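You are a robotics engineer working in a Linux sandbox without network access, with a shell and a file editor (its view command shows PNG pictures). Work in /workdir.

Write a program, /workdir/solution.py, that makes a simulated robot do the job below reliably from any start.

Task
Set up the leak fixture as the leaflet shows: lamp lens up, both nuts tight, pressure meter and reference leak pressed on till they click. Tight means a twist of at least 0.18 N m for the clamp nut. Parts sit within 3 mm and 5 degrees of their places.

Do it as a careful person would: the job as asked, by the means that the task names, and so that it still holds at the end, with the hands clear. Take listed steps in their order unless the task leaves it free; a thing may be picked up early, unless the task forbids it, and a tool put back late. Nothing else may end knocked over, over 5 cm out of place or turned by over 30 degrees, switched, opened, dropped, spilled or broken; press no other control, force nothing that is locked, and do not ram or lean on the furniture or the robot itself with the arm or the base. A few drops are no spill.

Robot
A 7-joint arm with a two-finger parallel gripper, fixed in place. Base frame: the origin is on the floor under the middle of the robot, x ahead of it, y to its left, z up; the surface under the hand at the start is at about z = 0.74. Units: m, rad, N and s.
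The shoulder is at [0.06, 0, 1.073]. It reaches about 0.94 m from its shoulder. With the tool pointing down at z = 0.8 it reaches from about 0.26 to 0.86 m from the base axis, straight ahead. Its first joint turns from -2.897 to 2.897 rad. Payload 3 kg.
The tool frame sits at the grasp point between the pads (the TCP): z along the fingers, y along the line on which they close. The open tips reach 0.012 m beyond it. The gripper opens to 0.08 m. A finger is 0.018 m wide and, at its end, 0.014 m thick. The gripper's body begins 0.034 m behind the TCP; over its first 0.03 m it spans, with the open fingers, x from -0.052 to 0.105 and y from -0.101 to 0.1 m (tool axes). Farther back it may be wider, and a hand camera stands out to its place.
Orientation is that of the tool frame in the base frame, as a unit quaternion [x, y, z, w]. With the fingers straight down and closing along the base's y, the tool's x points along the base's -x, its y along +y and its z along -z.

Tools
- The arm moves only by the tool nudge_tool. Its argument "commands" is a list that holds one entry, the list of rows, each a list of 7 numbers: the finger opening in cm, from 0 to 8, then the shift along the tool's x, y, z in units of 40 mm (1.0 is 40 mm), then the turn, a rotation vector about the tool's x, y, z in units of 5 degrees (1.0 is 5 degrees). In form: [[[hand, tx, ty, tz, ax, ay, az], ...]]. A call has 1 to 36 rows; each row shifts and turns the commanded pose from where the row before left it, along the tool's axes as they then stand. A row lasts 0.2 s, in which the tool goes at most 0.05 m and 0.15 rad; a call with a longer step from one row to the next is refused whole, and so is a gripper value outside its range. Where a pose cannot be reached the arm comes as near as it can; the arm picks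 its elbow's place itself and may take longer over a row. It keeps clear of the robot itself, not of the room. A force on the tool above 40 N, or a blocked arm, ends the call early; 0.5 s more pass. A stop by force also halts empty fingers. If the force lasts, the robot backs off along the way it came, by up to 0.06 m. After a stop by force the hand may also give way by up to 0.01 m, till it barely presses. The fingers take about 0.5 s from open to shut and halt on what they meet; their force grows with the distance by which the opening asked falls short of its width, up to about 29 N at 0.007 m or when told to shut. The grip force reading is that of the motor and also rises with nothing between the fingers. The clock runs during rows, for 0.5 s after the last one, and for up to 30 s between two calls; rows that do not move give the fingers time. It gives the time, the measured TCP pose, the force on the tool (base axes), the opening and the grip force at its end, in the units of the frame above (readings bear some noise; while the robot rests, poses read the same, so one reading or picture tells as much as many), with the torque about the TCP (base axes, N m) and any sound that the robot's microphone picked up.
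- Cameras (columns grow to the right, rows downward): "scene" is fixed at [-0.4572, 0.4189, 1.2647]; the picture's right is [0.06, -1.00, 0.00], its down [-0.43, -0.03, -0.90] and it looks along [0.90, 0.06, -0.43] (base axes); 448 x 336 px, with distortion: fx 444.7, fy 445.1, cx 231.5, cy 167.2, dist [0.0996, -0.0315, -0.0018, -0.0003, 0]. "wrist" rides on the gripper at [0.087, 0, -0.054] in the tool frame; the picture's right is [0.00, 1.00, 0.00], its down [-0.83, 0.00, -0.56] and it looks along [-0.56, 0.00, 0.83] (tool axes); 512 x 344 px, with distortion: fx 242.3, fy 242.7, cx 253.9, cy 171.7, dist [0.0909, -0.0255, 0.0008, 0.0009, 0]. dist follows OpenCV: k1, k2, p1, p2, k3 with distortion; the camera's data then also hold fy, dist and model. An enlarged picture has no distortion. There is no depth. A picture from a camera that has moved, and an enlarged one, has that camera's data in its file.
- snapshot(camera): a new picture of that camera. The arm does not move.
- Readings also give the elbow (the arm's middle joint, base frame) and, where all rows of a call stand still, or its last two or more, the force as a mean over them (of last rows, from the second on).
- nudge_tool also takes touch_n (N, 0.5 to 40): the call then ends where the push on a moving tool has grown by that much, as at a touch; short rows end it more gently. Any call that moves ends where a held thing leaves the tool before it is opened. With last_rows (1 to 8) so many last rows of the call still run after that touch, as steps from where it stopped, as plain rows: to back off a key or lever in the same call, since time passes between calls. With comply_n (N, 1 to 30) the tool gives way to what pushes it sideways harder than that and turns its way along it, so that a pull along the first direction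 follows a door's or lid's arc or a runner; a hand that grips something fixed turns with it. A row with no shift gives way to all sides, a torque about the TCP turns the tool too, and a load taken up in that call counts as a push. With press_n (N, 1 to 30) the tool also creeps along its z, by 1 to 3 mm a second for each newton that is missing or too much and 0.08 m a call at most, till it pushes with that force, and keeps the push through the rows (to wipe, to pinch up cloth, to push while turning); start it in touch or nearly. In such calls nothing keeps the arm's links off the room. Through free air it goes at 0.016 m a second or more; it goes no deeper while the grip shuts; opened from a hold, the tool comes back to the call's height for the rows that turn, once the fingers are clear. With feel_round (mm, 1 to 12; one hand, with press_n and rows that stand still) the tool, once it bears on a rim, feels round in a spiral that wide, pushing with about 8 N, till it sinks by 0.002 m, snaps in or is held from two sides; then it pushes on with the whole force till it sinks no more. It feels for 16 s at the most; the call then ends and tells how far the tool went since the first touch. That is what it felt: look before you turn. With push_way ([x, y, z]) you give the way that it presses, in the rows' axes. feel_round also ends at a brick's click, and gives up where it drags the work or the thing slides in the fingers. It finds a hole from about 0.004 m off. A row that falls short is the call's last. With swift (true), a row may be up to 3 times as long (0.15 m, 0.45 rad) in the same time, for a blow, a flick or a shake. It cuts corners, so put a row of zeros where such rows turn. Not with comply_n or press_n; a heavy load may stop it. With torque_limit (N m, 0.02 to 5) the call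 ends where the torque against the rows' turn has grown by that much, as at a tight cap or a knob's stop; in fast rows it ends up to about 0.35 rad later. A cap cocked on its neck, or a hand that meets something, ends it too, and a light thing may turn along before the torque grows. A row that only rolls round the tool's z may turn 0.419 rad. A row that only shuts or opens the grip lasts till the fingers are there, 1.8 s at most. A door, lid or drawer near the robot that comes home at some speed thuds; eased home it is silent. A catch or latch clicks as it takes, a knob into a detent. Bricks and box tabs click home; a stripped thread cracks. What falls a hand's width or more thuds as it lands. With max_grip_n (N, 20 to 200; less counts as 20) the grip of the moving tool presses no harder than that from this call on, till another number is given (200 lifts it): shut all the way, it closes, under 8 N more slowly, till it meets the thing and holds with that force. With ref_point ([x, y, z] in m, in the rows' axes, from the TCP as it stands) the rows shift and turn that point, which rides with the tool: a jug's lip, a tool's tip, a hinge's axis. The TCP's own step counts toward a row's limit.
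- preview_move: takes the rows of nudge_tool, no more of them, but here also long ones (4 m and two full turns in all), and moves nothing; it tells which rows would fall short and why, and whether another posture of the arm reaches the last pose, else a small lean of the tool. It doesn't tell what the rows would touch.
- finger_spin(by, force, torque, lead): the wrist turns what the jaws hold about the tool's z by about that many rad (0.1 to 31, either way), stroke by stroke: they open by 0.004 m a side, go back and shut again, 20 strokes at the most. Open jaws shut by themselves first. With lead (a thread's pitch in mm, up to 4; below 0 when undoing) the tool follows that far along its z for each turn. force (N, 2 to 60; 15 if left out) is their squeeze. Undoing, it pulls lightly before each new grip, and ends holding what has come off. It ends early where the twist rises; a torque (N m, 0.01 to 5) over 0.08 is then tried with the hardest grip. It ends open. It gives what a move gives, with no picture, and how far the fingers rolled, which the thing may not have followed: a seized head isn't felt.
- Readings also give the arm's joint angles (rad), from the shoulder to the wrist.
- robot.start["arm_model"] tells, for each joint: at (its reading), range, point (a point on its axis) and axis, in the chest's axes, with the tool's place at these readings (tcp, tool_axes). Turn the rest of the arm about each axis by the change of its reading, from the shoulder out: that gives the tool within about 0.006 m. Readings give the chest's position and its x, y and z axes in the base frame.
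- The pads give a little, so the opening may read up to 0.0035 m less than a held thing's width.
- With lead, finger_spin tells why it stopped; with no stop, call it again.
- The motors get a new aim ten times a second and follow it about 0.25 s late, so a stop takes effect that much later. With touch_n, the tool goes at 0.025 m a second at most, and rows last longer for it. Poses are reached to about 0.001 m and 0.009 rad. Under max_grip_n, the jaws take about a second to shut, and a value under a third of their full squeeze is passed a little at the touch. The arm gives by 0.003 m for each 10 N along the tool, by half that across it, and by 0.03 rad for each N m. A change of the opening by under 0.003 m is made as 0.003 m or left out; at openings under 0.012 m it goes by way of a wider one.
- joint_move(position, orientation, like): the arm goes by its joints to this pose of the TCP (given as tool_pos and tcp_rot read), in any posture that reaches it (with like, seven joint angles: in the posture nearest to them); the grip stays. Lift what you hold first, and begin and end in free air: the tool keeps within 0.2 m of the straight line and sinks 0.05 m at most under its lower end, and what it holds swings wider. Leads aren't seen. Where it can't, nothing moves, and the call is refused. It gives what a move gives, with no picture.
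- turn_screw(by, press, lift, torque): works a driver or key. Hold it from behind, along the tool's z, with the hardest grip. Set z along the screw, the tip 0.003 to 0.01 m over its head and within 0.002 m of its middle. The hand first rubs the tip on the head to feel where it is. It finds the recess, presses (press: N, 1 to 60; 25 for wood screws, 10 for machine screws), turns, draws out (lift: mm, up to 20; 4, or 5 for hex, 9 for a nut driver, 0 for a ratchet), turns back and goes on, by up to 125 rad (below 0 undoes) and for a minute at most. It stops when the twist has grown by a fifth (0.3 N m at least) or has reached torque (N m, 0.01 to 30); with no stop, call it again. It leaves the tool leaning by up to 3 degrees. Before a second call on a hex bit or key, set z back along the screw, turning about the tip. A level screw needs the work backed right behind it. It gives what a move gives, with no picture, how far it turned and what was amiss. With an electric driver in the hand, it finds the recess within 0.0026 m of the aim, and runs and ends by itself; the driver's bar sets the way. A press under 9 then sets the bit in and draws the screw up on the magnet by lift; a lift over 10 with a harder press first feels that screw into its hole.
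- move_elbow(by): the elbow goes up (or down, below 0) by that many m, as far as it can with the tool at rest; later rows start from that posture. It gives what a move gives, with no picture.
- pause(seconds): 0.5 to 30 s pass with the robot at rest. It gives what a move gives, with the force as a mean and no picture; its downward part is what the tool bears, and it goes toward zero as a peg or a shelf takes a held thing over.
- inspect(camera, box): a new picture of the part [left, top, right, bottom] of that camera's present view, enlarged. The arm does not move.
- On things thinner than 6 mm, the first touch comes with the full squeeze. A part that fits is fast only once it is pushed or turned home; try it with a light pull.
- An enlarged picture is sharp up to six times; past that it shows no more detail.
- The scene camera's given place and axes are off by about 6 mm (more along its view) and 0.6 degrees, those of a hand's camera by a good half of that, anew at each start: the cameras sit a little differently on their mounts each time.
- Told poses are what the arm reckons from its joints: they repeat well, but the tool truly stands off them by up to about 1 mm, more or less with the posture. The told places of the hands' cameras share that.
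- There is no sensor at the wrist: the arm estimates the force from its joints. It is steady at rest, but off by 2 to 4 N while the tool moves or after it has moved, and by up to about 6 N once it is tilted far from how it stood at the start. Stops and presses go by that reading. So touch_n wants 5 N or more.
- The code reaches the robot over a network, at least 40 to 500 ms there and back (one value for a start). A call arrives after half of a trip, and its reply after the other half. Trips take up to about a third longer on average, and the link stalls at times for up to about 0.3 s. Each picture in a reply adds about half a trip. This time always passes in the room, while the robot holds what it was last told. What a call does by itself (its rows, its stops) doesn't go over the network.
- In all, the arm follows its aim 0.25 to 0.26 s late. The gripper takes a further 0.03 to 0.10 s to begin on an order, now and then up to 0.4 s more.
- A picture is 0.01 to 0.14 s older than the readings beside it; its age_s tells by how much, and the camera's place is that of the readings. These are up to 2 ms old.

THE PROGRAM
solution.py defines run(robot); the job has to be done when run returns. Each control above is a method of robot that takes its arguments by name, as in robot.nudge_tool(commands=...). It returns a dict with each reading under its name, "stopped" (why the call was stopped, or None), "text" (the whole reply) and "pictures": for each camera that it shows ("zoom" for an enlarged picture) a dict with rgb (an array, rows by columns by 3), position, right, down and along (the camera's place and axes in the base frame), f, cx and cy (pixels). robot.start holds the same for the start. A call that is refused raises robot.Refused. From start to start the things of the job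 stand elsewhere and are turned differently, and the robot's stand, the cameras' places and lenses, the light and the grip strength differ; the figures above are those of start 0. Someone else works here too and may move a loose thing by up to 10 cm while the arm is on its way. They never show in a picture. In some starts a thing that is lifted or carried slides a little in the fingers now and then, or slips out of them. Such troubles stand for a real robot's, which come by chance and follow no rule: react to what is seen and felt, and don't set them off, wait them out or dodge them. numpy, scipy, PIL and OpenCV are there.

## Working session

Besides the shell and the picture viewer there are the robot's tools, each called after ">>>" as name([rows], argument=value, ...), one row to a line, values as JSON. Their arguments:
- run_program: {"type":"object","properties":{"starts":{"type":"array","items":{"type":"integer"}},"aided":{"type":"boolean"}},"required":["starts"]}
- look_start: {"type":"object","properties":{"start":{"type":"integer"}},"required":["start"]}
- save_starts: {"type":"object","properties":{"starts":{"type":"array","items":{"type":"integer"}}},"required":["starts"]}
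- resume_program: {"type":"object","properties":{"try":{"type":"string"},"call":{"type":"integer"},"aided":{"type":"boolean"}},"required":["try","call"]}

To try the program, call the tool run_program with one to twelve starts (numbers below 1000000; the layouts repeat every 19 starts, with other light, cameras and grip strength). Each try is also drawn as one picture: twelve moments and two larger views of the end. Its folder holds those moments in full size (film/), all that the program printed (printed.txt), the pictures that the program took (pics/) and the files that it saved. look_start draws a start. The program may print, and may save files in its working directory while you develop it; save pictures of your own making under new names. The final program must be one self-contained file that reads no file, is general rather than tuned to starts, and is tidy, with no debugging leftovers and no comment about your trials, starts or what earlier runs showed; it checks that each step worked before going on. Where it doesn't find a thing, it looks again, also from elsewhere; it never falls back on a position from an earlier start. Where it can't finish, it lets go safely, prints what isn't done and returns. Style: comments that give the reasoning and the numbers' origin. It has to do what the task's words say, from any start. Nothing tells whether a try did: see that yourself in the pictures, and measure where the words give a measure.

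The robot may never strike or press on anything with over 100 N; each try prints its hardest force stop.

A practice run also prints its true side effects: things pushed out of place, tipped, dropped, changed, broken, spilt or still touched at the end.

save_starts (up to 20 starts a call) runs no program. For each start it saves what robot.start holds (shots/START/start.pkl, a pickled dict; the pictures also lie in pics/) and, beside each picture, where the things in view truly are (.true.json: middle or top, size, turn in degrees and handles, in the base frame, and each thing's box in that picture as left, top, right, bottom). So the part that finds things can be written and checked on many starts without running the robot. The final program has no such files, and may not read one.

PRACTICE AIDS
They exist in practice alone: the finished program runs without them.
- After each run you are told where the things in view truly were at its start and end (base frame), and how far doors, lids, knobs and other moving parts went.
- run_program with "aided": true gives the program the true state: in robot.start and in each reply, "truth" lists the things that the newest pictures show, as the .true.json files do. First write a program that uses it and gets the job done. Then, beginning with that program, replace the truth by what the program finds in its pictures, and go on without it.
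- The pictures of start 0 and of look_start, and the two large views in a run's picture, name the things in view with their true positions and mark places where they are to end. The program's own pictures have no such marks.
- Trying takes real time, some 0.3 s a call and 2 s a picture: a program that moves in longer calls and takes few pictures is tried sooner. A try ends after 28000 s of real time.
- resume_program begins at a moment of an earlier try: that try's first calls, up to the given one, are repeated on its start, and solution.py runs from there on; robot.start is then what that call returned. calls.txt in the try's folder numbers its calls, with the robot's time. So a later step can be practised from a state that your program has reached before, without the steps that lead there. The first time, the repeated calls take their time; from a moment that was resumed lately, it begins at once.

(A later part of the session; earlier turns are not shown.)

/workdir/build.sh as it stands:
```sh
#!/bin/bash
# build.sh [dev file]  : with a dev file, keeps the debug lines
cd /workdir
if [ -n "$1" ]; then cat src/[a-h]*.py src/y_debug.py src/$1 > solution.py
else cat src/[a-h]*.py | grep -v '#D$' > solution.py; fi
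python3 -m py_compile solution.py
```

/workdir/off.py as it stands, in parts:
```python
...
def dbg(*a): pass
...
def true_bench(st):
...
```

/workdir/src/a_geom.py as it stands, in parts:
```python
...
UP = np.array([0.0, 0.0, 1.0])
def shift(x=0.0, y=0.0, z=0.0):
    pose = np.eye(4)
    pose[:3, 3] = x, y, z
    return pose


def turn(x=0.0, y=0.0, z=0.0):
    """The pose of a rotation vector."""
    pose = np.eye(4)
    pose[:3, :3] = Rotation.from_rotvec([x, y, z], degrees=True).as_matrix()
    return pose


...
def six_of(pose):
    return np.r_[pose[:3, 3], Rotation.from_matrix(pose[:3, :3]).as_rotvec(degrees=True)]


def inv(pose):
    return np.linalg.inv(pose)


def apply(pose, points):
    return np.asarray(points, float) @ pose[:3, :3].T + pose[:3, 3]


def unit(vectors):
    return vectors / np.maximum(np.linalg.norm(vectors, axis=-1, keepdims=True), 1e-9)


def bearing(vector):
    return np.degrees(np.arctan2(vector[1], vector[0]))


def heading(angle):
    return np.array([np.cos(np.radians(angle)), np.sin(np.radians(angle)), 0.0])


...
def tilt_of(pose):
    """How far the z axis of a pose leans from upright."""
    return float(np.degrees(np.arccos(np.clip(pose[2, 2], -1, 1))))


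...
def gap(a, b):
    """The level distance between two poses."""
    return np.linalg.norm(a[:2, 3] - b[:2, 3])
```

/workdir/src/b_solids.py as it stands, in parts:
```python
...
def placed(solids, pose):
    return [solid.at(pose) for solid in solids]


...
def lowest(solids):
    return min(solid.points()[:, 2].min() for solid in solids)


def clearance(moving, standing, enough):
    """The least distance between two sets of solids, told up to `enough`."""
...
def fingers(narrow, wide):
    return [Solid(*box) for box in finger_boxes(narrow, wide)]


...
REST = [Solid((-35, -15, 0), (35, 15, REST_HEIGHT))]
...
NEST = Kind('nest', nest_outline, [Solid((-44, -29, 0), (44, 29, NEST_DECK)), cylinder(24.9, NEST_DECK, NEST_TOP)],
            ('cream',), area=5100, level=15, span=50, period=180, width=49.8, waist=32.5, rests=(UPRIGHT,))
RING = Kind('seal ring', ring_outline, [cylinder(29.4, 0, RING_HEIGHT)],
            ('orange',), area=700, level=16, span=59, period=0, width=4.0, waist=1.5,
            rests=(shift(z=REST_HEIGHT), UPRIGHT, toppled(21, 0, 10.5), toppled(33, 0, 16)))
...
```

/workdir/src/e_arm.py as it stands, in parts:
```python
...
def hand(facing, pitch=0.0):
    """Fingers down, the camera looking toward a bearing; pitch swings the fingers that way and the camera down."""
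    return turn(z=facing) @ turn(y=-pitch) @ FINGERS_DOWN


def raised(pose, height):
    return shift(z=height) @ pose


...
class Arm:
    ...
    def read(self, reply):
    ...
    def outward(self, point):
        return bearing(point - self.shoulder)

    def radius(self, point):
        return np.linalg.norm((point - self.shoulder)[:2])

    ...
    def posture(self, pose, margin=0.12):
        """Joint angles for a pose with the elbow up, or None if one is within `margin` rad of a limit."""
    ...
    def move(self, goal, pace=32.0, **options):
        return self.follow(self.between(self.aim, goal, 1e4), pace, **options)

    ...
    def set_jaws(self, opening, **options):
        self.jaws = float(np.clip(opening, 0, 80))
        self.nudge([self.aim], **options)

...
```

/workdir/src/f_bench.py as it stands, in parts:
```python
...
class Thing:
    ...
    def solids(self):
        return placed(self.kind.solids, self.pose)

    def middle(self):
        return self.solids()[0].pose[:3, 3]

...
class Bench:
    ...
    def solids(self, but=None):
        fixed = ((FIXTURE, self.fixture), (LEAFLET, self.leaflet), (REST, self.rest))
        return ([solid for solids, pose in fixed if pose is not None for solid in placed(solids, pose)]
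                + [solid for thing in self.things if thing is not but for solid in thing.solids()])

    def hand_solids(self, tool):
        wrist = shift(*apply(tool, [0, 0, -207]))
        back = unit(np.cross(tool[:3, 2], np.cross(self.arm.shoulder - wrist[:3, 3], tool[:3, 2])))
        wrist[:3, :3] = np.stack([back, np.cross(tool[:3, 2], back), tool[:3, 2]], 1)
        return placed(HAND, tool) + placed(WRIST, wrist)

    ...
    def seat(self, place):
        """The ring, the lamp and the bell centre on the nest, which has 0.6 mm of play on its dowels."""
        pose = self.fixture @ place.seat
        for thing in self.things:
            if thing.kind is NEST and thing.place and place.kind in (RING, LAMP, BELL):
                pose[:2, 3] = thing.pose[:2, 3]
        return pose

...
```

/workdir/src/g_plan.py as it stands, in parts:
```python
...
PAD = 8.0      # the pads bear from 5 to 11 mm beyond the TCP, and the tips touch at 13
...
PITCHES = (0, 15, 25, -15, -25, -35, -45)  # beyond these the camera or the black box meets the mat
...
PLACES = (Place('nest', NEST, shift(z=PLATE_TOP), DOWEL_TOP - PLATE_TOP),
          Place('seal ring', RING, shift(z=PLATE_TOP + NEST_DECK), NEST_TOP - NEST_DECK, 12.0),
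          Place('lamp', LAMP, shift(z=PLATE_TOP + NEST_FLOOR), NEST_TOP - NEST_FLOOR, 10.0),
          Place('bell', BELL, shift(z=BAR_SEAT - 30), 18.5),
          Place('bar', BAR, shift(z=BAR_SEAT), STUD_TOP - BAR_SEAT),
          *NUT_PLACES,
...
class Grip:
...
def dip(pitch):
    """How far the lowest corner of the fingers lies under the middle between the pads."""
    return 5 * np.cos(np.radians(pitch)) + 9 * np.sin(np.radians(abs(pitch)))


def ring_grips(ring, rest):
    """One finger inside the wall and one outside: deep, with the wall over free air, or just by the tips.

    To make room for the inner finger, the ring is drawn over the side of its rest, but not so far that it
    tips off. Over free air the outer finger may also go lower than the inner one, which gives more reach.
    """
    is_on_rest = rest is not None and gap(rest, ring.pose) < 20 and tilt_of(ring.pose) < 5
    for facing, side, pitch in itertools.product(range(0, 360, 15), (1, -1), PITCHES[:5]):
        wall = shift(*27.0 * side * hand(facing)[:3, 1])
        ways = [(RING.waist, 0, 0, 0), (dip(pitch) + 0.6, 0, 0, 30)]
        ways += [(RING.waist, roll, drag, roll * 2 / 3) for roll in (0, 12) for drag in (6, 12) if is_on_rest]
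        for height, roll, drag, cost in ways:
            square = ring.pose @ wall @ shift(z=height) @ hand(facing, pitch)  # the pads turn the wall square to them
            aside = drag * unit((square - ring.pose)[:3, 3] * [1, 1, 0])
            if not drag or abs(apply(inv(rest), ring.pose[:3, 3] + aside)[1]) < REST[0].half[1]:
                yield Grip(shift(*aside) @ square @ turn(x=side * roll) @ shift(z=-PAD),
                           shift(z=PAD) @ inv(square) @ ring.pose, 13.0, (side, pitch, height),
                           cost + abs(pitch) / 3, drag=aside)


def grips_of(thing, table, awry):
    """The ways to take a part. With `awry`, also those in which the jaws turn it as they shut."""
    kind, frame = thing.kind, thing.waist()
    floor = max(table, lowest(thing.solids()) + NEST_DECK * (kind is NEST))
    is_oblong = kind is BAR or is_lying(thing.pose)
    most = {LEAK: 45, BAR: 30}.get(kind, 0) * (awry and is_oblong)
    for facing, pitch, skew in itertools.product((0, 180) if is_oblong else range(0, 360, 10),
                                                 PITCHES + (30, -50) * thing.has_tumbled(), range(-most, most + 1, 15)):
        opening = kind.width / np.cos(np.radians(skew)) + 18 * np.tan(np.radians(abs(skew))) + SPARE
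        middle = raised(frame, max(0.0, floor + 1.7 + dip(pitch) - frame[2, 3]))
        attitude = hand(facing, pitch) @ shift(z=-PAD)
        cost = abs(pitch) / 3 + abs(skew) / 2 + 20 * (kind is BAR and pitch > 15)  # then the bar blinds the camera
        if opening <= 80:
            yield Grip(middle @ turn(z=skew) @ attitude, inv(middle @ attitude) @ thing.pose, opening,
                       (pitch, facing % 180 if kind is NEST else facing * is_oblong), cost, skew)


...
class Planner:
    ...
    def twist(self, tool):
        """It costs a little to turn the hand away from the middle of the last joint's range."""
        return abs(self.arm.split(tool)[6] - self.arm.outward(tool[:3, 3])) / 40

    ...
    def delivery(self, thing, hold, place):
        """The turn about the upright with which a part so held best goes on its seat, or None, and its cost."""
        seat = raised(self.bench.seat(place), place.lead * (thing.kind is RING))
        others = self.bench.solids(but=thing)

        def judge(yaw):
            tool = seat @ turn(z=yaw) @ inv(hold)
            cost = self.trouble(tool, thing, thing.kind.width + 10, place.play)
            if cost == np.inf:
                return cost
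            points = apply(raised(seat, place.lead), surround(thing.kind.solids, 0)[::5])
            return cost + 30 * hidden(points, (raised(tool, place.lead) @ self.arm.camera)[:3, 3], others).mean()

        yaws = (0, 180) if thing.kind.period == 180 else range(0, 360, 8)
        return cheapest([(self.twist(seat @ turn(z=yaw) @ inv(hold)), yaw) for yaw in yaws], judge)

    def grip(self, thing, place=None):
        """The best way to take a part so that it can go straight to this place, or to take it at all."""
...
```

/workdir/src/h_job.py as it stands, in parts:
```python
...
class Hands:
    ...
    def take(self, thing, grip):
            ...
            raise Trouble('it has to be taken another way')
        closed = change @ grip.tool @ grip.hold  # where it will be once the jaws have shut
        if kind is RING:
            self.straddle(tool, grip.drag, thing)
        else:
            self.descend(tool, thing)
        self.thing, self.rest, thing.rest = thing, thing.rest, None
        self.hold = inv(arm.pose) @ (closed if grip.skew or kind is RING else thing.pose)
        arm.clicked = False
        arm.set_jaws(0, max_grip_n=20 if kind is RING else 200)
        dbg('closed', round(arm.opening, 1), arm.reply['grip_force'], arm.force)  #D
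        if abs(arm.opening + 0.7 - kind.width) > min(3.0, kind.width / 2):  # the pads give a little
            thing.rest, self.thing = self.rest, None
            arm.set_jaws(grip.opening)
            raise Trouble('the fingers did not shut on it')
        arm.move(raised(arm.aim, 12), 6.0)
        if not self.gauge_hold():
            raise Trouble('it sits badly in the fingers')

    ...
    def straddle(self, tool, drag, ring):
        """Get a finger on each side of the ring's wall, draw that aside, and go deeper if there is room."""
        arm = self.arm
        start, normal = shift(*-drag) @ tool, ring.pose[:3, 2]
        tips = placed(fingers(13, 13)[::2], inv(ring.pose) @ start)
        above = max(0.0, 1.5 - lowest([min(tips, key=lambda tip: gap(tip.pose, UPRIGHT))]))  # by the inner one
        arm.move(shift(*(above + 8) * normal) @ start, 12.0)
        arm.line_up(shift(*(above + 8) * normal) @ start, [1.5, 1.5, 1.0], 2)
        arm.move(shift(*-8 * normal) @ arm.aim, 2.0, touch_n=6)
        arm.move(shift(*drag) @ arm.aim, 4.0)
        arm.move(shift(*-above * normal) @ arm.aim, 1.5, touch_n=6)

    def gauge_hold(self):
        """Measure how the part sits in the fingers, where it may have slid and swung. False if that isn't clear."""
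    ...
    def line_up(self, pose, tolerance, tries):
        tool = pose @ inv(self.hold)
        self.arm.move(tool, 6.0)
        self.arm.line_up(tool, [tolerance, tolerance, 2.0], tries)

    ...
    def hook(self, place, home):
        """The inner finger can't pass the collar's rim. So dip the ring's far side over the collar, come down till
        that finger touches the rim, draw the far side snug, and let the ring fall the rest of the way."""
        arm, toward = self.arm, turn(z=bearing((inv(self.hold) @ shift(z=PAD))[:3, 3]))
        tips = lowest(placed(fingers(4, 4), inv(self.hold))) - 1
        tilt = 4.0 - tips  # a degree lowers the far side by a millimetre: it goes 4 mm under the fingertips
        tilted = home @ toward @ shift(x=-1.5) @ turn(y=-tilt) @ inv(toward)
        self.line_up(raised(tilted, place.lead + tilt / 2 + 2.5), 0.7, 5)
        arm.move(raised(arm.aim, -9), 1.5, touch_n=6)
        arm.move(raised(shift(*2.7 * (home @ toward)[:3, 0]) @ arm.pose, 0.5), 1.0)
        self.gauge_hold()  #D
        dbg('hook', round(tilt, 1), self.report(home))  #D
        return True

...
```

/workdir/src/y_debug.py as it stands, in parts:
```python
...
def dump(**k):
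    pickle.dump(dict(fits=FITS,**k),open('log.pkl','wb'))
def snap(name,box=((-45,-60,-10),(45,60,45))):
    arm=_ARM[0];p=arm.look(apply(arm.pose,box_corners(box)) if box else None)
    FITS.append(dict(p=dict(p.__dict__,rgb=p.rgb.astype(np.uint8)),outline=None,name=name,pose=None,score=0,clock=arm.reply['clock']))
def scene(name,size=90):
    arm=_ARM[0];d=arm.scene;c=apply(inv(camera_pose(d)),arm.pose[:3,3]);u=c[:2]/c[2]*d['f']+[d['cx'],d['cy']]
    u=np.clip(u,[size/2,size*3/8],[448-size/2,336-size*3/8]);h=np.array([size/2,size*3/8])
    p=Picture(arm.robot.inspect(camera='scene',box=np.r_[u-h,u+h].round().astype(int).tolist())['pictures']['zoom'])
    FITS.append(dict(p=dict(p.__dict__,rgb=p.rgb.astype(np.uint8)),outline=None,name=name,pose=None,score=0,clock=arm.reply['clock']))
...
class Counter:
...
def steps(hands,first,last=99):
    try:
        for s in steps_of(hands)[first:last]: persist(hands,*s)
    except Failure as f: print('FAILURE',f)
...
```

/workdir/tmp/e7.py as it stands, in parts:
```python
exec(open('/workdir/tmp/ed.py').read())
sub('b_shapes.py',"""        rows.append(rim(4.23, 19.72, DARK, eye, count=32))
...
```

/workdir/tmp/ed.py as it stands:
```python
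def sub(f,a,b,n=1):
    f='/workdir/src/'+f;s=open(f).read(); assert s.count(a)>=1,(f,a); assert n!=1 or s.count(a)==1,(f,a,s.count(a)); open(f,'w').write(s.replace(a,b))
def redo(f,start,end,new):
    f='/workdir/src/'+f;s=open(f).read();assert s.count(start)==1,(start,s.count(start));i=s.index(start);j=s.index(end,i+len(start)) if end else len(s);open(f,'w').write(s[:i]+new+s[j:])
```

```bash
cd /workdir; for d in runs/*_start12 runs/*_start31 runs/*_start50 runs/*_start69; do [ -f $d/dbg.txt ] && awk -v d=$d '/plan seal ring/{p=$0} /closed/{if(p!=""){print d, p, "=>", $3; p=""}}' $d/dbg.txt; done | sed 's/runs\///; s/plan seal ring//; s/np.float64//' | cut -c1-110; cat off.py | head -40; cat tmp/plans.py
```

```text
032_start12   61.1  True (-1, 0, 12, 12.0) 0.0 24 r 856 => 0.8
032_start12  115.0  True (-1, 15, 12, 12.0) 0.0 16 r 849 => 0.0
032_start12  140.1  True (-1, 15, 12, 12.0) 0.0 18 r 854 => 0.0
032_start12  162.1  True (-1, 15, 12, 12.0) 0.0 18 r 854 => 0.0
032_start12  183.9  True (-1, 15, 12, 12.0) 0.0 18 r 854 => 0.0
032_start12  207.8  True (-1, 15, 12, 12.0) 0.0 18 r 854 => 0.0
032_start12  230.0  True (-1, 15, 12, 12.0) 0.0 17 r 853 => 0.0
032_start12  251.8  True (-1, 15, 12, 12.0) 0.0 17 r 854 => 0.0
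054_start12   70.6  True (-1, 15, 1.5) 0.0 34 r 856 => 0.0
054_start12   97.3  True (1, -15, 1.5) 0.0 40 r 861 => 0.0
054_start12  154.8  True (1, 15, (7.759000537368028)) 0.0 46 r 850 => 2.3
033_start31   44.3  True (-1, 15, 12, 12.0) 0.0 30 r 861 => 4.1
035_start50   80.1  True (-1, 15, 12.0) 0.0 30 r 860 => 4.3
052_start69   57.6  True (-1, 0, 12.0) 0.0 29 r 859 => 0.0
052_start69   80.0  True (-1, 15, 12.0) 0.0 31 r 861 => 0.0
053_start69  108.4  True (1, 15, (7.759000537368028)) 0.0 46 r 849 => 3.6
import pickle,glob,sys
for f in ['a_geom','b_shapes','b_solids','c_fit','d_find','e_arm','f_bench','g_plan']: exec(open(f'/workdir/src/{f}.py').read())
from lib import tile,save
np.set_printoptions(suppress=True,linewidth=200)
def unpack(d):
    p=Picture.__new__(Picture);p.__dict__.update(d);p.rgb=p.rgb.astype(np.float32);return p
def overlay(p,outline,pose,k=1.5,im=None):
    if im is None:
        im=p.rgb.copy();im[p.clear==0]*=.75;im=cv2.resize(im.astype(np.uint8),None,fx=k,fy=k,interpolation=cv2.INTER_CUBIC)
    e=p.edges(outline,inv(p.camera)@pose,.6) if outline else None
    if e:
        _,px,n,off,hit,sc=e
        for u,o,h in zip(px,off,hit): cv2.circle(im,tuple(np.round((u+.5)*k-.5).astype(int).tolist()),1,(0,255,0) if h and abs(o)<max(1,.35*sc) else (255,0,255),-1)
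    return im
def survey_log(st):
    L=pickle.load(open(glob.glob(f'/workdir/runs/01[01]_start{st}/log.pkl')[0],'rb'))
    L['survey']=[unpack(d) for d in L['survey']];L['first']=unpack(L['first']);return L
import json
def truth_of(st):
    T={}
    for f in glob.glob(f'/workdir/shots/{st%19}/pics/*.true.json'):
        for t in json.load(open(f))['things']: T[(t['name'],tuple(t['centre']))]=t
    for t in survey_log(st%19)['truth']: T[(t['name'],tuple(t['centre']))]=t
    return list(T.values())
def tpose(t):
    return shift(1000*t['centre'][0],1000*t['centre'][1],740+(13.4 if t['name']=='seal ring' else 0))@turn(z=t['yaw'])
def dbg(*a): pass
def log(*a): pass
NAMES={'nylon nest':NEST,'seal ring':RING,'deck lamp':LAMP,'test bell':BELL,'clamp bar':BAR,'clamp nut':NUT,'pressure meter':METER,'reference leak':LEAK}
def true_bench(st):
    L=survey_log(st)
    class R: start=L['start']
    b=Bench(Arm(R));b.fixture=L['F'];b.table=L['F'][2,3];b.leaflet=spot_leaflet(L['survey'],L['F'])[0]
    for t in truth_of(st):
        P=shift(1000*t['centre'][0],1000*t['centre'][1],b.table)@turn(z=t['yaw'])
        if t['name']=='seal rest': b.rest=P
        k=NAMES.get(t['name'])
        if k and not any(x.kind is k and gap(x.pose@inv(x.rest),P)<8 for x in b.things): b.things.append(Thing(k,P@k.rests[0],k.rests[0]))
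    return b
exec(open('/workdir/off.py').read())
import time
from multiprocessing import Pool
def one(st):
    b=true_bench(st);P=Planner(b);o=[]
    for place in PLACES:
        ts=[t for t in b.things if t.kind is place.kind and not t.place]
        if not ts: o.append(place.name+' ?');continue
        g,c,t=min(((*P.grip(t,place),t) for t in ts),key=lambda p:p[1]);tag=''
        if g is None: g,c=P.grip(t);tag='ASIDE '
        if g is None:
            try:
                tool,way=P.draw(t);o.append(f'{t.kind.name} r{b.arm.radius(t.middle()):.0f} DRAG tilt {tilt_of(tool):.0f} q4 {b.arm.posture(tool)[3]:.2f} way {way.round()}')
            except Failure as f: o.append(str(f))
        else:
            q=b.arm.posture(g.tool)[3]
            if tag or q<0.95: o.append(f'{tag}{t.kind.name} r{b.arm.radius(t.middle()):.0f} {g.family} sk{g.skew} c{c:.0f} q4 {q:.2f}')
        t.pose=b.fixture@place.seat;t.place=place;t.rest=None
    return f'{st} '+' | '.join(o)
with Pool(8) as p:
    for l in p.map(one,range(19)): print(l)
```

```bash
cd /workdir; cat > tmp/r12.py <<'EOF'
exec(open('/workdir/off.py').read())
b=true_bench(12);P=Planner(b)
for t in b.things:
    if t.kind is NEST: t.pose=b.fixture@PLACES[0].seat;t.place=PLACES[0];t.rest=None
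ring=[t for t in b.things if t.kind is RING][0]
print(six_of(ring.pose).round(1),six_of(b.rest).round(1),b.arm.outward(ring.middle()),b.arm.radius(ring.middle()))
import collections
best={}
for facing, side, pitch in itertools.product(range(0, 360, 15), (1, -1), (0,15,20,25,30,-15,-25,-35)):
    wall = shift(*27.0 * side * hand(facing)[:3, 1])
    ways = [(RING.waist, 0, 0), (dip(pitch) + 0.6, 0, 0)]
    ways += [(RING.waist, roll, drag) for roll in (0,-12,12) for drag in (6, 9,12)]
    for height, roll, drag in ways:
        square = ring.pose @ wall @ shift(z=height) @ hand(facing, pitch)
        aside = drag * unit((square - ring.pose)[:3, 3] * [1, 1, 0])
        if drag and abs(apply(inv(b.rest), ring.pose[:3, 3] + aside)[1]) >= REST[0].half[1]: continue
        tool=shift(*aside) @ square @ turn(x=side * roll) @ shift(z=-PAD)
        room=b.room(tool,4,13,ring)
        if room<5.5: continue
        q=b.arm.posture(tool);q0=b.arm.posture(shift(*-aside)@tool)
        if q is None or q0 is None: continue
        key=(pitch,'tip' if height>2 else 'deep',roll,drag)
        v=(round(min(q[3],q0[3]),2),round(room,1),facing,side,round(P.delivery(ring,shift(z=PAD) @ inv(square) @ ring.pose,PLACES[1])[1],1))
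        if key not in best or v>best[key]: best[key]=v
for k in sorted(best): print(k,best[k])
EOF
timeout 560 python3 tmp/r12.py
```

```text
[303. 826. 752.   0.   0. 138.] [303.  826.  738.6   0.    0.   48. ] 73.61684259277138 861.1659828395453
(-35, 'deep', 0, 12) (np.float64(1.04), np.float64(6.2), 105, 1, inf)
(-35, 'deep', 12, 12) (np.float64(1.13), np.float64(7.6), 90, 1, inf)
(-35, 'tip', 0, 0) (np.float64(1.07), np.float64(6.4), 105, 1, inf)
(-25, 'deep', -12, 12) (np.float64(0.72), np.float64(5.6), 105, 1, inf)
(-25, 'deep', 0, 12) (np.float64(0.88), np.float64(8.0), 90, 1, inf)
(-25, 'deep', 12, 12) (np.float64(1.01), np.float64(7.6), 90, 1, inf)
(-25, 'tip', 0, 0) (np.float64(0.9), np.float64(6.5), 90, 1, np.float64(11.0))
(-15, 'deep', 12, 12) (np.float64(0.75), np.float64(7.6), 90, 1, np.float64(4.6))
(15, 'deep', 12, 12) (np.float64(0.72), np.float64(7.6), 270, -1, np.float64(4.7))
(20, 'deep', 0, 12) (np.float64(0.7), np.float64(8.0), 270, -1, np.float64(7.6))
(20, 'deep', 12, 12) (np.float64(0.9), np.float64(7.6), 270, -1, np.float64(7.6))
(20, 'tip', 0, 0) (np.float64(0.74), np.float64(6.5), 270, -1, np.float64(5.1))
(25, 'deep', -12, 12) (np.float64(0.71), np.float64(5.6), 285, -1, inf)
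(25, 'deep', 0, 12) (np.float64(0.87), np.float64(8.0), 270, -1, inf)
(25, 'deep', 12, 12) (np.float64(1.01), np.float64(7.6), 270, -1, inf)
(25, 'tip', 0, 0) (np.float64(0.9), np.float64(6.5), 315, 1, np.float64(10.8))
(30, 'deep', -12, 12) (np.float64(0.86), np.float64(5.5), 285, -1, inf)
(30, 'deep', 0, 12) (np.float64(0.97), np.float64(8.0), 270, -1, inf)
(30, 'deep', 12, 12) (np.float64(1.08), np.float64(7.2), 270, -1, inf)
(30, 'tip', 0, 0) (np.float64(1.0), np.float64(6.5), 315, 1, inf)
```

```bash
cd /workdir; sed -n 1,22p runs/054_start9/dbg.txt; grep -A8 "plan seal" runs/033_start31/dbg.txt runs/035_start50/dbg.txt -h | grep -v lamp; grep -h "plan seal ring" runs/0[3-5]*/dbg.txt | grep -v ", 0, " | awk '{print $5,$6,$7,$8,$NF}' | sort | uniq -c
```

```text
   2.5 fixture [-0.83  0.22 -0.61  0.    0.    0.13] 0.84
  24.2 plan nest True (0, 140) 0 1 r 662
  33.0 gauge nest [ 0.5 -0.3 -0.8  0.   0.   0. ] 0.94
  38.6 closed 49.4 31.1 [1.9 1.5 2.9]
  45.1 fixture [ 0.58  0.91 -0.65  0.    0.    0.02] 0.92
  49.7 in [ 0.2 -0.1  0.5 -0.   0.2 -0.1] [-0.8 -1.  10.1]
  54.0 PLACED nest [-0.1  0.1  0.3  0.   0.1  0.1] 0.92
  54.0 plan seal ring True (1, 15, 1.5) 0.0 17 r 792
  65.0 gauge seal ring [ 0.3  1.  -0.9  0.   0.   0. ] 1.0
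  73.7 closed 2.4 17.9 [-1.3  1.5 -0.2]
  75.4 hold 0.97 [ 7.3 -0.1  5.1  3.8  0.9 -1. ]
  77.5 TROUBLE it slipped out of the fingers
  83.0 PLACED seal ring [ 0.  0.  0.  0. -0. -0.] 0.0
  87.9 plan seal ring True (1, 0, 1.5) 0.0 13 r 784
  97.2 gauge seal ring [ 0.4  1.1 -1.1  0.   0.   0. ] 0.99
 106.2 closed 4.3 19.3 [-0.8 -0.4  0.8]
 113.7 fixture [-0.07  0.41 -0.16  0.02  0.11  0.02] 0.94
 119.8 hook 7.2 [ 0.3  0.9 11.9  7.5 -0.   0.1]
 123.6 PLACED seal ring [ 0.1  1.5  0.6 -0.1 -0.1 -0. ] 0.98
 123.6 plan lamp True (0, 0) 0 7 r 789
 128.9 gauge lamp [ 0.8  0.7 -0.9  0.   0.   0. ] 0.99
 134.4 closed 41.0 31.0 [-0.4  3.2  1.9]
  44.3 plan seal ring True (-1, 15, 12, 12.0) 0.0 30 r 861
  53.5 gauge seal ring [ 3.3 -0.1 -0.   0.   0.   0. ] 0.97
  63.0 closed 4.1 22.3 [ 0.3 -1.5  2.3]
  64.1 hold 0.55 [-0.  0. -0. -0.  0.  0.]
  64.1 TROUBLE it sits badly in the fingers
  64.1 TROUBLE there is no room to set the seal ring down
  64.1 TROUBLE there is no room to set the seal ring down
  64.1 TROUBLE there is no room to set the seal ring down
  64.1 TROUBLE there is no room to set the seal ring down
--
  80.1 plan seal ring True (-1, 15, 12.0) 0.0 30 r 860
  88.5 gauge seal ring [1.9 1.9 0.4 0.  0.  0. ] 0.95
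  99.8 closed 4.3 21.2 [ 1.2 -0.7 -0.4]
 101.2 hold 0.85 [-0.4  0.7  2.   3.7  0.3  0. ]
 109.1 fixture [ 0.6   0.24 -0.19  0.13  0.29  0.04] 0.9
 119.6 hold 0.73 [ 0.5  0.6 -0.7 -1.8 -1.2  0. ]
 119.6 hook 10.4 [-0.7 -0.2 14.  -8.6 -1.   0.5]
 124.2 PLACED seal ring [-0.3 -0.2  0.7  0.1  0.3 -0. ] 0.98
      1 True (-1, -15, 1.5) 854
      1 True (-1, 15, 1.5) 856
      1 True (-1, 15, 1.5) 859
      1 True (-1, 15, 12, 849
      1 True (-1, 15, 12, 853
      5 True (-1, 15, 12, 854
      1 True (-1, 15, 12, 861
      1 True (-1, 15, 12.0) 854
      1 True (-1, 15, 12.0) 860
      1 True (-1, 15, 12.0) 861
      1 True (1, -15, 1.5) 861
      1 True (1, 15, 1.5) 792
      1 True (1, 15, np.float64(7.759000537368028)) 849
      1 True (1, 15, np.float64(7.759000537368028)) 850
```

```bash
cd /workdir; cp -r src src_old5; cat tmp/ed.py; cat > tmp/e1.py <<'EOF'
exec(open('/workdir/tmp/ed.py').read())
redo('g_plan','def ring_grips','def grips_of','''def ring_grips(ring, rest):
    """One finger inside the wall and one outside: deep, with the wall over free air, or just by the tips.
    To make room for the inner finger, the ring is drawn over the side of its rest, but not so far that it tips off."""
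    is_on_rest = rest is not None and gap(rest, ring.pose) < 20 and tilt_of(ring.pose) < 5
    for facing, side, pitch in itertools.product(range(0, 360, 15), (1, -1), PITCHES[:5]):
        wall = shift(*27.0 * side * hand(facing)[:3, 1])
        ways = [(dip(pitch) + 0.6, 0, 30)] + [(RING.waist, drag, 0) for drag in (0, 6, 12) if is_on_rest or not drag]
        for height, drag, cost in ways:
            tool = ring.pose @ wall @ shift(z=height) @ hand(facing, pitch) @ shift(z=-PAD)
            aside = drag * unit((ring.pose @ wall - ring.pose)[:3, 3] * [1, 1, 0])
            if not drag or abs(apply(inv(rest), ring.pose[:3, 3] + aside)[1]) < REST[0].half[1]:
                yield Grip(shift(*aside) @ tool, inv(tool) @ ring.pose, 13.0, (side, pitch, height),
                           cost + abs(pitch) / 3, drag=aside)


def hooked(hold):
    """The pose of a held ring from the collar's rim, when the inner finger touches that and the far side
    dips 4 mm under it. On the ring's 59 mm, each degree of tilt lowers the far side by a millimetre."""
    toward = turn(z=bearing(apply(inv(hold), [0, 0, PAD])))
    tilt = 5.0 - lowest(placed(fingers(4, 4), inv(hold)))
    return toward @ shift(x=-1.5, z=tilt / 2 - 4) @ turn(y=-tilt) @ inv(toward)


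''')
sub('g_plan','''        others = self.bench.solids(but=thing)

        def judge(yaw):
            tool = seat @ turn(z=yaw) @ inv(hold)
''','''        holding = hooked(hold) @ inv(hold) if thing.kind is RING else inv(hold)
        others = self.bench.solids(but=thing)

        def judge(yaw):
            tool = seat @ turn(z=yaw) @ holding
''')
sub('g_plan','self.twist(seat @ turn(z=yaw) @ inv(hold)), yaw)','self.twist(seat @ turn(z=yaw) @ holding), yaw)')
redo('h_job','''        arm, toward = self.arm, turn(z=bearing((inv(self.hold)''','''        self.gauge_hold()  #D''','''        arm, tilted = self.arm, home @ hooked(self.hold)
        self.line_up(raised(tilted, place.lead + 6.5), 0.7, 5)
        arm.move(raised(arm.aim, -9), 1.5, touch_n=6)
        outward = heading(bearing(apply(arm.pose, [0, 0, PAD]) - home[:3, 3]))
        arm.move(shift(*2.7 * outward + 0.5 * UP) @ arm.pose, 1.0)
''')
sub('h_job',"dbg('hook', round(tilt, 1),","dbg('hook', round(tilt_of(tilted), 1),")
sub('h_job','''        arm.move(shift(*drag) @ arm.aim, 4.0)
''','''        if np.any(drag):  # a little too far and back: a finger that rubs down the wall tips the ring
            arm.move(shift(*drag + 2 * unit(drag)) @ arm.aim, 4.0)
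            arm.move(shift(*-2 * unit(drag)) @ arm.aim, 2.0)
''')
sub('h_job','''        arm.clicked = False
        arm.set_jaws(0,''','''        arm.clicked = False
        if kind is RING: snap('pre', ((-15,-25,-10),(15,25,25))); scene('pre', 40)  #D
        arm.set_jaws(0,''')
EOF
python3 tmp/e1.py; cat > src/z_ring.py <<'EOF'


def run(robot):
    hands=Hands(Bench(Arm(Counter(robot))))
    try: steps(hands,0,3)
    finally: dump()
EOF
./build.sh z_ring.py; cat > tmp/r12b.py <<'EOF'
exec(open('/workdir/off.py').read())
from multiprocessing import Pool
def one(st):
    b=true_bench(st);P=Planner(b)
    for t in b.things:
        if t.kind is NEST: t.pose=b.fixture@PLACES[0].seat;t.place=PLACES[0];t.rest=None
    ring=[t for t in b.things if t.kind is RING][0]
    g,c=P.grip(ring,PLACES[1])
    return st,g and (g.family,np.linalg.norm(g.drag).round(),b.arm.posture(g.tool)[3].round(2)),round(c),round(b.arm.radius(ring.middle()))
with Pool(2) as p:
    for l in p.map(one,range(19)): print(*l)
EOF
timeout 500 python3 tmp/r12b.py
```

```text
def sub(f,a,b,n=1):
    f='/workdir/src/'+f;s=open(f).read(); assert s.count(a)>=1,(f,a); assert n!=1 or s.count(a)==1,(f,a,s.count(a)); open(f,'w').write(s.replace(a,b))
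def redo(f,start,end,new):
    f='/workdir/src/'+f;s=open(f).read();assert s.count(start)==1,(start,s.count(start));i=s.index(start);j=s.index(end,i+len(start)) if end else len(s);open(f,'w').write(s[:i]+new+s[j:])
0 ((-1, 0, 1.5), np.float64(12.0), np.float64(1.12)) 9 768
1 ((1, 0, 1.5), np.float64(12.0), np.float64(2.09)) 9 579
2 ((-1, 0, 1.5), np.float64(12.0), np.float64(1.27)) 10 772
3 ((1, 0, 1.5), np.float64(12.0), np.float64(2.19)) 9 553
4 ((1, 0, 1.5), np.float64(12.0), np.float64(2.11)) 9 559
5 ((1, 0, 1.5), np.float64(12.0), np.float64(2.04)) 10 558
6 ((-1, 0, 1.5), np.float64(12.0), np.float64(1.03)) 11 796
7 ((1, 0, 1.5), np.float64(12.0), np.float64(2.01)) 9 578
8 ((-1, 0, 1.5), np.float64(12.0), np.float64(1.48)) 10 736
9 ((1, 15, 1.5), np.float64(12.0), np.float64(1.22)) 16 793
10 ((-1, 0, 1.5), np.float64(12.0), np.float64(1.37)) 10 757
11 ((-1, 0, 1.5), np.float64(12.0), np.float64(1.57)) 9 713
12 ((1, -15, 1.5), np.float64(12.0), np.float64(0.82)) 42 861
13 ((1, 0, 1.5), np.float64(12.0), np.float64(1.8)) 9 645
14 ((1, 0, 1.5), np.float64(12.0), np.float64(1.3)) 9 719
15 ((-1, 15, 1.5), np.float64(12.0), np.float64(1.15)) 18 815
16 ((1, 0, 1.5), np.float64(12.0), np.float64(1.24)) 9 733
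17 ((-1, 0, 1.5), np.float64(12.0), np.float64(1.03)) 12 802
18 ((1, 0, 1.5), np.float64(12.0), np.float64(0.95)) 12 786Traceback (most recent call last):
  File "/workdir/tmp/e1.py", line 2, in <module>
    redo('g_plan','def ring_grips','def grips_of','''def ring_grips(ring, rest):
    ~~~~^^^^^^^^^^^^^^^^^^^^^^^^^^^^^^^^^^^^^^^^^^^^^^^^^^^^^^^^^^^^^^^^^^^^^^^^
        """One finger inside the wall and one outside: deep, with the wall over free air, or just by the tips.
        ^^^^^^^^^^^^^^^^^^^^^^^^^^^^^^^^^^^^^^^^^^^^^^^^^^^^^^^^^^^^^^^^^^^^^^^^^^^^^^^^^^^^^^^^^^^^^^^^^^^^^^
    ...<20 lines>...
    
    
    ''')
    ^^^^
  File "<string>", line 4, in redo
FileNotFoundError: [Errno 2] No such file or directory: '/workdir/src/g_plan'
```

```bash
cd /workdir; sed -i "s#f='/workdir/src/'+f;#f='/workdir/src/'+f.removesuffix('.py')+'.py';#" tmp/ed.py; python3 tmp/e1.py && ./build.sh z_ring.py && timeout 500 python3 tmp/r12b.py
```

```text
multiprocessing.pool.RemoteTraceback: 
"""
Traceback (most recent call last):
  File "/workdir/tmp/r12b.py", line 9, in one
    return st,g and (g.family,np.linalg.norm(g.drag).round(),b.arm.posture(g.tool)[3].round(2)),round(c),round(b.arm.radius(ring.middle()))
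                                                                                                ~~~~~^^^
OverflowError: cannot convert float infinity to integer
"""

The above exception was the direct cause of the following exception:

Traceback (most recent call last):
  File "/workdir/tmp/r12b.py", line 11, in <module>
    for l in p.map(one,range(19)): print(*l)
             ~~~~~^^^^^^^^^^^^^^^
OverflowError: cannot convert float infinity to integer
```

```bash
cd /workdir; cat > tmp/r12c.py <<'EOF'
exec(open('/workdir/off.py').read())
for st in (12,0):
  b=true_bench(st);P=Planner(b)
  for t in b.things:
    if t.kind is NEST: t.pose=b.fixture@PLACES[0].seat;t.place=PLACES[0];t.rest=None
  ring=[t for t in b.things if t.kind is RING][0];place=PLACES[1]
  for pitch in (0,15,25,-15,-25):
   for height in (1.5,dip(pitch)+.6):
    side=1
    tool=ring.pose @ shift(*27.0 * side * hand(0)[:3, 1]) @ shift(z=height) @ hand(0, pitch) @ shift(z=-PAD);hold=inv(tool)@ring.pose
    o=[]
    for yaw in range(0,360,8):
        T=raised(b.seat(place),place.lead)@turn(z=yaw)@hooked(hold)@inv(hold)
        T0=raised(b.seat(place),place.lead)@turn(z=yaw)@inv(hold)
        o.append((b.room(T,4,14,ring,12.),b.room(T0,4,14,ring,12.),clearance(b.hand_solids(T),b.solids(but=ring),15),b.arm.posture(T) is not None))
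    o=np.array(o);print(st,pitch,round(height,1),'tilt',round(tilt_of(hooked(hold)),1),o[:,:3].max(0).round(1),(o[:,0]>5.5).sum(),((o[:,0]>5.5)*o[:,3]).sum(),(o[:,1]>5.5).sum())
EOF
timeout 500 python3 tmp/r12c.py
```

```text
12 0 1.5 tilt 7.5 [15.  14.5 15. ] 27 24.0 24
12 0 5.6 tilt 3.4 [15. 15. 15.] 26 23.0 24
12 15 1.5 tilt 9.7 [14.1 12.3 14.3] 20 16.0 17
12 15 7.8 tilt 3.4 [15. 15. 15.] 21 17.0 25
12 25 1.5 tilt 10.9 [4.5 3.2 4.5] 0 0.0 0
12 25 8.9 tilt 3.5 [5.4 6.3 5.4] 0 0.0 5
12 -15 1.5 tilt 9.7 [12.6 12.3 12.6] 7 6.0 8
12 -15 7.8 tilt 3.4 [14.4 15.  14.4] 8 7.0 12
12 -25 1.5 tilt 10.9 [3.1 3.  3.1] 0 0.0 0
12 -25 8.9 tilt 3.5 [4.6 6.2 4.6] 0 0.0 2
0 0 1.5 tilt 7.5 [15.  14.5 15. ] 27 23.0 24
0 0 5.6 tilt 3.4 [15. 15. 15.] 26 23.0 24
0 15 1.5 tilt 9.7 [14.1 12.3 14.3] 20 16.0 17
0 15 7.8 tilt 3.4 [15. 15. 15.] 21 17.0 25
0 25 1.5 tilt 10.9 [4.5 3.2 4.5] 0 0.0 0
0 25 8.9 tilt 3.5 [5.4 6.3 5.4] 0 0.0 5
0 -15 1.5 tilt 9.7 [12.6 12.3 12.6] 7 6.0 8
0 -15 7.8 tilt 3.4 [14.4 15.  14.4] 8 7.0 12
0 -25 1.5 tilt 10.9 [3.1 3.  3.1] 0 0.0 0
0 -25 8.9 tilt 3.5 [4.6 6.2 4.6] 0 0.0 2
```

```bash
cd /workdir; python3 - <<'EOF'
exec(open('/workdir/tmp/ed.py').read())
sub('g_plan','(1, -1), PITCHES[:5]):','(1, -1), (0, 15, 22, 30, -15, -22)):')
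EOF
sed -i 's/round(c),/np.round(c),/' tmp/r12b.py; ./build.sh z_ring.py && timeout 500 python3 tmp/r12b.py
```

```text
0 ((-1, 0, 1.5), np.float64(12.0), np.float64(1.12)) 8.0 768
1 ((1, 0, 1.5), np.float64(12.0), np.float64(2.09)) 8.0 579
2 ((-1, 0, 1.5), np.float64(12.0), np.float64(1.27)) 9.0 772
3 ((1, 0, 1.5), np.float64(12.0), np.float64(2.19)) 8.0 553
4 ((1, 0, 1.5), np.float64(12.0), np.float64(2.11)) 9.0 559
5 ((1, 0, 1.5), np.float64(12.0), np.float64(2.04)) 10.0 558
6 ((-1, 0, 1.5), np.float64(12.0), np.float64(1.03)) 11.0 796
7 ((1, 0, 1.5), np.float64(12.0), np.float64(2.01)) 9.0 578
8 ((-1, 0, 1.5), np.float64(12.0), np.float64(1.48)) 9.0 736
9 ((1, 15, 1.5), np.float64(12.0), np.float64(1.22)) 15.0 793
10 ((-1, 0, 1.5), np.float64(12.0), np.float64(1.37)) 10.0 757
11 ((-1, 0, 1.5), np.float64(12.0), np.float64(1.57)) 9.0 713
12 ((-1, 22, 1.5), np.float64(12.0), np.float64(0.86)) 35.0 861
13 ((1, 0, 1.5), np.float64(12.0), np.float64(1.8)) 8.0 645
14 ((1, 0, 1.5), np.float64(12.0), np.float64(1.3)) 9.0 719
15 ((-1, 15, 1.5), np.float64(12.0), np.float64(1.15)) 17.0 815
16 ((1, 0, 1.5), np.float64(12.0), np.float64(1.24)) 9.0 733
17 ((-1, 0, 1.5), np.float64(12.0), np.float64(1.03)) 12.0 802
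18 ((1, 0, 1.5), np.float64(12.0), np.float64(0.95)) 12.0 786
```

>>> run_program(starts=[12,31,50,69,9,15,34,28])

```text
start 12: the program ran to its end; ended at 120 s after 75 calls; force stops 0; side effects: none; picture: runs/056_start12/film.png
truly, at the start (base frame, m): nylon nest middle [0.237, 0.509, 0.758], turned -103.0 degrees; seal ring middle [0.303, 0.826, 0.755], turned 138.0 degrees; deck lamp middle [0.416, 0.324, 0.757], turned 111.0 degrees; test bell middle [0.332, 0.619, 0.755], turned 64.0 degrees; clamp bar middle [0.672, 0.335, 0.747], turned 130.0 degrees; pressure meter middle [0.754, 0.398, 0.759], turned 131.0 degrees; reference leak middle [0.699, 0.512, 0.751], turned -12.0 degrees; clamp nut middle [0.627, 0.282, 0.75], turned 141.0 degrees; clamp nut middle [0.688, 0.436, 0.75], turned 68.0 degrees
truly, at the end (base frame, m): nylon nest middle [0.506, 0.505, 0.778], turned -45.0 degrees; seal ring middle [0.505, 0.504, 0.788], turned 54.0 degrees; deck lamp middle [0.416, 0.324, 0.757], turned 111.0 degrees; test bell middle [0.332, 0.619, 0.755], turned 64.0 degrees; clamp bar middle [0.672, 0.335, 0.747], turned 130.0 degrees; pressure meter middle [0.754, 0.398, 0.759], turned 131.0 degrees; reference leak middle [0.699, 0.512, 0.751], turned -12.0 degrees; clamp nut middle [0.627, 0.282, 0.75], turned 141.0 degrees; clamp nut middle [0.688, 0.436, 0.75], turned 68.0 degrees; leaflet middle [0.696, 0.775, 0.873], turned -51.0 degrees; seal rest middle [0.303, 0.826, 0.746], turned 48.0 degrees

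start 31: the program ran to its end; ended at 122 s after 88 calls; force stops 0; side effects: none; picture: runs/056_start31/film.png
truly, at the start (base frame, m): nylon nest middle [0.237, 0.509, 0.758], turned -103.0 degrees; seal ring middle [0.303, 0.826, 0.755], turned 138.0 degrees; deck lamp middle [0.416, 0.324, 0.757], turned 111.0 degrees; test bell middle [0.332, 0.619, 0.755], turned 64.0 degrees; clamp bar middle [0.672, 0.335, 0.747], turned 130.0 degrees; pressure meter middle [0.754, 0.398, 0.759], turned 131.0 degrees; reference leak middle [0.699, 0.512, 0.751], turned -12.0 degrees; clamp nut middle [0.627, 0.282, 0.75], turned 141.0 degrees; clamp nut middle [0.688, 0.436, 0.75], turned 68.0 degrees
truly, at the end (base frame, m): nylon nest middle [0.506, 0.505, 0.778], turned -45.0 degrees; seal ring middle [0.505, 0.505, 0.788], turned 55.0 degrees; deck lamp middle [0.416, 0.324, 0.757], turned 111.0 degrees; test bell middle [0.332, 0.619, 0.755], turned 64.0 degrees; clamp bar middle [0.672, 0.335, 0.747], turned 130.0 degrees; pressure meter middle [0.754, 0.398, 0.759], turned 131.0 degrees; reference leak middle [0.699, 0.512, 0.751], turned -12.0 degrees; clamp nut middle [0.627, 0.282, 0.75], turned 141.0 degrees; clamp nut middle [0.688, 0.436, 0.75], turned 68.0 degrees; leaflet middle [0.696, 0.775, 0.873], turned -51.0 degrees; seal rest middle [0.303, 0.827, 0.746], turned 48.0 degrees
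fit the seal ring: it does not sit right

start 50: the program ran to its end; ended at 156 s after 94 calls; force stops 0; side effects: none; picture: runs/056_start50/film.png
truly, at the start (base frame, m): nylon nest middle [0.237, 0.509, 0.758], turned -103.0 degrees; seal ring middle [0.303, 0.826, 0.755], turned 138.0 degrees; deck lamp middle [0.416, 0.324, 0.757], turned 111.0 degrees; test bell middle [0.332, 0.619, 0.755], turned 64.0 degrees; clamp bar middle [0.672, 0.335, 0.747], turned 130.0 degrees; pressure meter middle [0.754, 0.398, 0.759], turned 131.0 degrees; reference leak middle [0.699, 0.512, 0.751], turned -12.0 degrees; clamp nut middle [0.627, 0.282, 0.75], turned 141.0 degrees; clamp nut middle [0.688, 0.436, 0.75], turned 68.0 degrees
truly, at the end (base frame, m): nylon nest middle [0.505, 0.506, 0.778], turned -45.0 degrees; seal ring middle [0.505, 0.506, 0.788], turned 67.0 degrees; deck lamp middle [0.416, 0.324, 0.757], turned 111.0 degrees; test bell middle [0.332, 0.619, 0.755], turned 64.0 degrees; clamp bar middle [0.672, 0.335, 0.747], turned 130.0 degrees; pressure meter middle [0.754, 0.398, 0.759], turned 131.0 degrees; reference leak middle [0.699, 0.512, 0.751], turned -12.0 degrees; clamp nut middle [0.627, 0.282, 0.75], turned 141.0 degrees; clamp nut middle [0.688, 0.436, 0.75], turned 68.0 degrees; leaflet middle [0.696, 0.775, 0.873], turned -51.0 degrees; seal rest middle [0.303, 0.826, 0.746], turned 48.0 degrees
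fit the seal ring: it does not sit right

start 69: the program ran to its end; ended at 204 s after 118 calls; force stops 0; side effects: none; picture: runs/056_start69/film.png
truly, at the start (base frame, m): nylon nest middle [0.237, 0.509, 0.758], turned -103.0 degrees; seal ring middle [0.303, 0.826, 0.755], turned 138.0 degrees; deck lamp middle [0.416, 0.324, 0.757], turned 111.0 degrees; test bell middle [0.332, 0.619, 0.755], turned 64.0 degrees; clamp bar middle [0.672, 0.335, 0.747], turned 130.0 degrees; pressure meter middle [0.754, 0.398, 0.759], turned 131.0 degrees; reference leak middle [0.699, 0.512, 0.751], turned -12.0 degrees; clamp nut middle [0.627, 0.282, 0.75], turned 141.0 degrees; clamp nut middle [0.688, 0.436, 0.75], turned 68.0 degrees
truly, at the end (base frame, m): nylon nest middle [0.506, 0.506, 0.778], turned -45.0 degrees; seal ring middle [0.503, 0.507, 0.795], turned -171.0 degrees; deck lamp middle [0.416, 0.324, 0.757], turned 111.0 degrees; test bell middle [0.332, 0.619, 0.755], turned 64.0 degrees; clamp bar middle [0.672, 0.335, 0.747], turned 130.0 degrees; pressure meter middle [0.754, 0.398, 0.759], turned 131.0 degrees; reference leak middle [0.699, 0.512, 0.751], turned -12.0 degrees; clamp nut middle [0.627, 0.282, 0.75], turned 141.0 degrees; clamp nut middle [0.688, 0.436, 0.75], turned 68.0 degrees; leaflet middle [0.696, 0.775, 0.873], turned -51.0 degrees
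fit the seal ring: it does not sit right
FAILURE the seal ring was not found

start 9: the program ran to its end; ended at 117 s after 90 calls; force stops 0; side effects: none; picture: runs/056_start9/film.png
truly, at the start (base frame, m): nylon nest middle [0.2, 0.648, 0.758], turned -83.0 degrees; seal ring middle [0.18, 0.784, 0.755], turned 167.0 degrees; deck lamp middle [0.321, 0.746, 0.757], turned 149.0 degrees; test bell middle [0.533, 0.671, 0.755], turned -103.0 degrees; clamp bar middle [0.679, 0.237, 0.747], turned -116.0 degrees; pressure meter middle [0.518, 0.33, 0.759], turned 40.0 degrees; reference leak middle [0.618, 0.383, 0.751], turned 59.0 degrees; clamp nut middle [0.457, 0.299, 0.75], turned 175.0 degrees; clamp nut middle [0.36, 0.398, 0.75], turned -97.0 degrees
truly, at the end (base frame, m): nylon nest middle [0.435, 0.577, 0.778], turned -45.0 degrees; seal ring middle [0.435, 0.577, 0.788], turned 180.0 degrees; deck lamp middle [0.321, 0.746, 0.757], turned 149.0 degrees; test bell middle [0.533, 0.671, 0.755], turned -103.0 degrees; clamp bar middle [0.679, 0.237, 0.747], turned -116.0 degrees; pressure meter middle [0.518, 0.33, 0.759], turned 40.0 degrees; reference leak middle [0.618, 0.383, 0.751], turned 59.0 degrees; clamp nut middle [0.457, 0.299, 0.75], turned 175.0 degrees; clamp nut middle [0.36, 0.398, 0.75], turned -97.0 degrees; leaflet middle [0.703, 0.745, 0.873], turned -46.0 degrees; seal rest middle [0.18, 0.784, 0.746], turned 77.0 degrees
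fit the seal ring: it does not sit right

start 15: the program ran to its end; ended at 113 s after 79 calls; force stops 0; side effects: none; picture: runs/056_start15/film.png
truly, at the start (base frame, m): nylon nest middle [0.53, 0.605, 0.758], turned 0.0 degrees; seal ring middle [0.362, 0.757, 0.755], turned 98.0 degrees; deck lamp middle [0.759, 0.364, 0.757], turned -156.0 degrees; test bell middle [0.424, 0.669, 0.755], turned 158.0 degrees; clamp bar middle [0.753, 0.143, 0.747], turned 60.0 degrees; pressure meter middle [0.736, 0.272, 0.759], turned 158.0 degrees; reference leak middle [0.855, 0.256, 0.751], turned 72.0 degrees; clamp nut middle [0.718, 0.454, 0.75], turned -169.0 degrees; clamp nut middle [0.481, 0.347, 0.75], turned -3.0 degrees
truly, at the end (base frame, m): nylon nest middle [0.577, 0.435, 0.778], turned -45.0 degrees; seal ring middle [0.577, 0.435, 0.788], turned -180.0 degrees; deck lamp middle [0.759, 0.364, 0.757], turned -156.0 degrees; test bell middle [0.424, 0.669, 0.755], turned 158.0 degrees; clamp bar middle [0.753, 0.143, 0.747], turned 60.0 degrees; pressure meter middle [0.736, 0.272, 0.759], turned 158.0 degrees; reference leak middle [0.855, 0.256, 0.751], turned 72.0 degrees; clamp nut middle [0.718, 0.454, 0.75], turned -169.0 degrees; clamp nut middle [0.481, 0.347, 0.75], turned -3.0 degrees; leaflet middle [0.809, 0.591, 0.873], turned -42.0 degrees; seal rest middle [0.362, 0.757, 0.746], turned 8.0 degrees

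start 34: the program ran to its end; ended at 126 s after 91 calls; force stops 0; side effects: none; picture: runs/056_start34/film.png
truly, at the start (base frame, m): nylon nest middle [0.53, 0.605, 0.758], turned 0.0 degrees; seal ring middle [0.362, 0.757, 0.755], turned 98.0 degrees; deck lamp middle [0.759, 0.364, 0.757], turned -156.0 degrees; test bell middle [0.424, 0.669, 0.755], turned 158.0 degrees; clamp bar middle [0.753, 0.143, 0.747], turned 60.0 degrees; pressure meter middle [0.736, 0.272, 0.759], turned 158.0 degrees; reference leak middle [0.855, 0.256, 0.751], turned 72.0 degrees; clamp nut middle [0.718, 0.454, 0.75], turned -169.0 degrees; clamp nut middle [0.481, 0.347, 0.75], turned -3.0 degrees
truly, at the end (base frame, m): nylon nest middle [0.577, 0.435, 0.778], turned -45.0 degrees; seal ring middle [0.577, 0.435, 0.788], turned 179.0 degrees; deck lamp middle [0.759, 0.364, 0.757], turned -156.0 degrees; test bell middle [0.424, 0.669, 0.755], turned 158.0 degrees; clamp bar middle [0.753, 0.143, 0.747], turned 60.0 degrees; pressure meter middle [0.736, 0.272, 0.759], turned 158.0 degrees; reference leak middle [0.855, 0.256, 0.751], turned 72.0 degrees; clamp nut middle [0.718, 0.454, 0.75], turned -169.0 degrees; clamp nut middle [0.481, 0.347, 0.75], turned -3.0 degrees; leaflet middle [0.809, 0.591, 0.873], turned -42.0 degrees; seal rest middle [0.362, 0.757, 0.746], turned 8.0 degrees
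fit the nest: it is not between the fingers
fit the nest: it is not where it was

start 28: the program ran to its end; ended at 130 s after 75 calls; force stops 0; side effects: none; picture: runs/056_start28/film.png
truly, at the start (base frame, m): nylon nest middle [0.2, 0.648, 0.758], turned -83.0 degrees; seal ring middle [0.18, 0.784, 0.755], turned 167.0 degrees; deck lamp middle [0.321, 0.746, 0.757], turned 149.0 degrees; test bell middle [0.533, 0.671, 0.755], turned -103.0 degrees; clamp bar middle [0.679, 0.237, 0.747], turned -116.0 degrees; pressure meter middle [0.518, 0.33, 0.759], turned 40.0 degrees; reference leak middle [0.618, 0.383, 0.751], turned 59.0 degrees; clamp nut middle [0.457, 0.299, 0.75], turned 175.0 degrees; clamp nut middle [0.36, 0.398, 0.75], turned -97.0 degrees
truly, at the end (base frame, m): nylon nest middle [0.435, 0.577, 0.778], turned -45.0 degrees; seal ring middle [0.435, 0.577, 0.788], turned -158.0 degrees; deck lamp middle [0.321, 0.746, 0.757], turned 149.0 degrees; test bell middle [0.533, 0.671, 0.755], turned -103.0 degrees; clamp bar middle [0.679, 0.237, 0.747], turned -116.0 degrees; pressure meter middle [0.518, 0.33, 0.759], turned 40.0 degrees; reference leak middle [0.618, 0.383, 0.751], turned 59.0 degrees; clamp nut middle [0.457, 0.299, 0.75], turned 175.0 degrees; clamp nut middle [0.36, 0.398, 0.75], turned -97.0 degrees; leaflet middle [0.703, 0.745, 0.873], turned -46.0 degrees; seal rest middle [0.18, 0.785, 0.746], turned 77.0 degrees
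```

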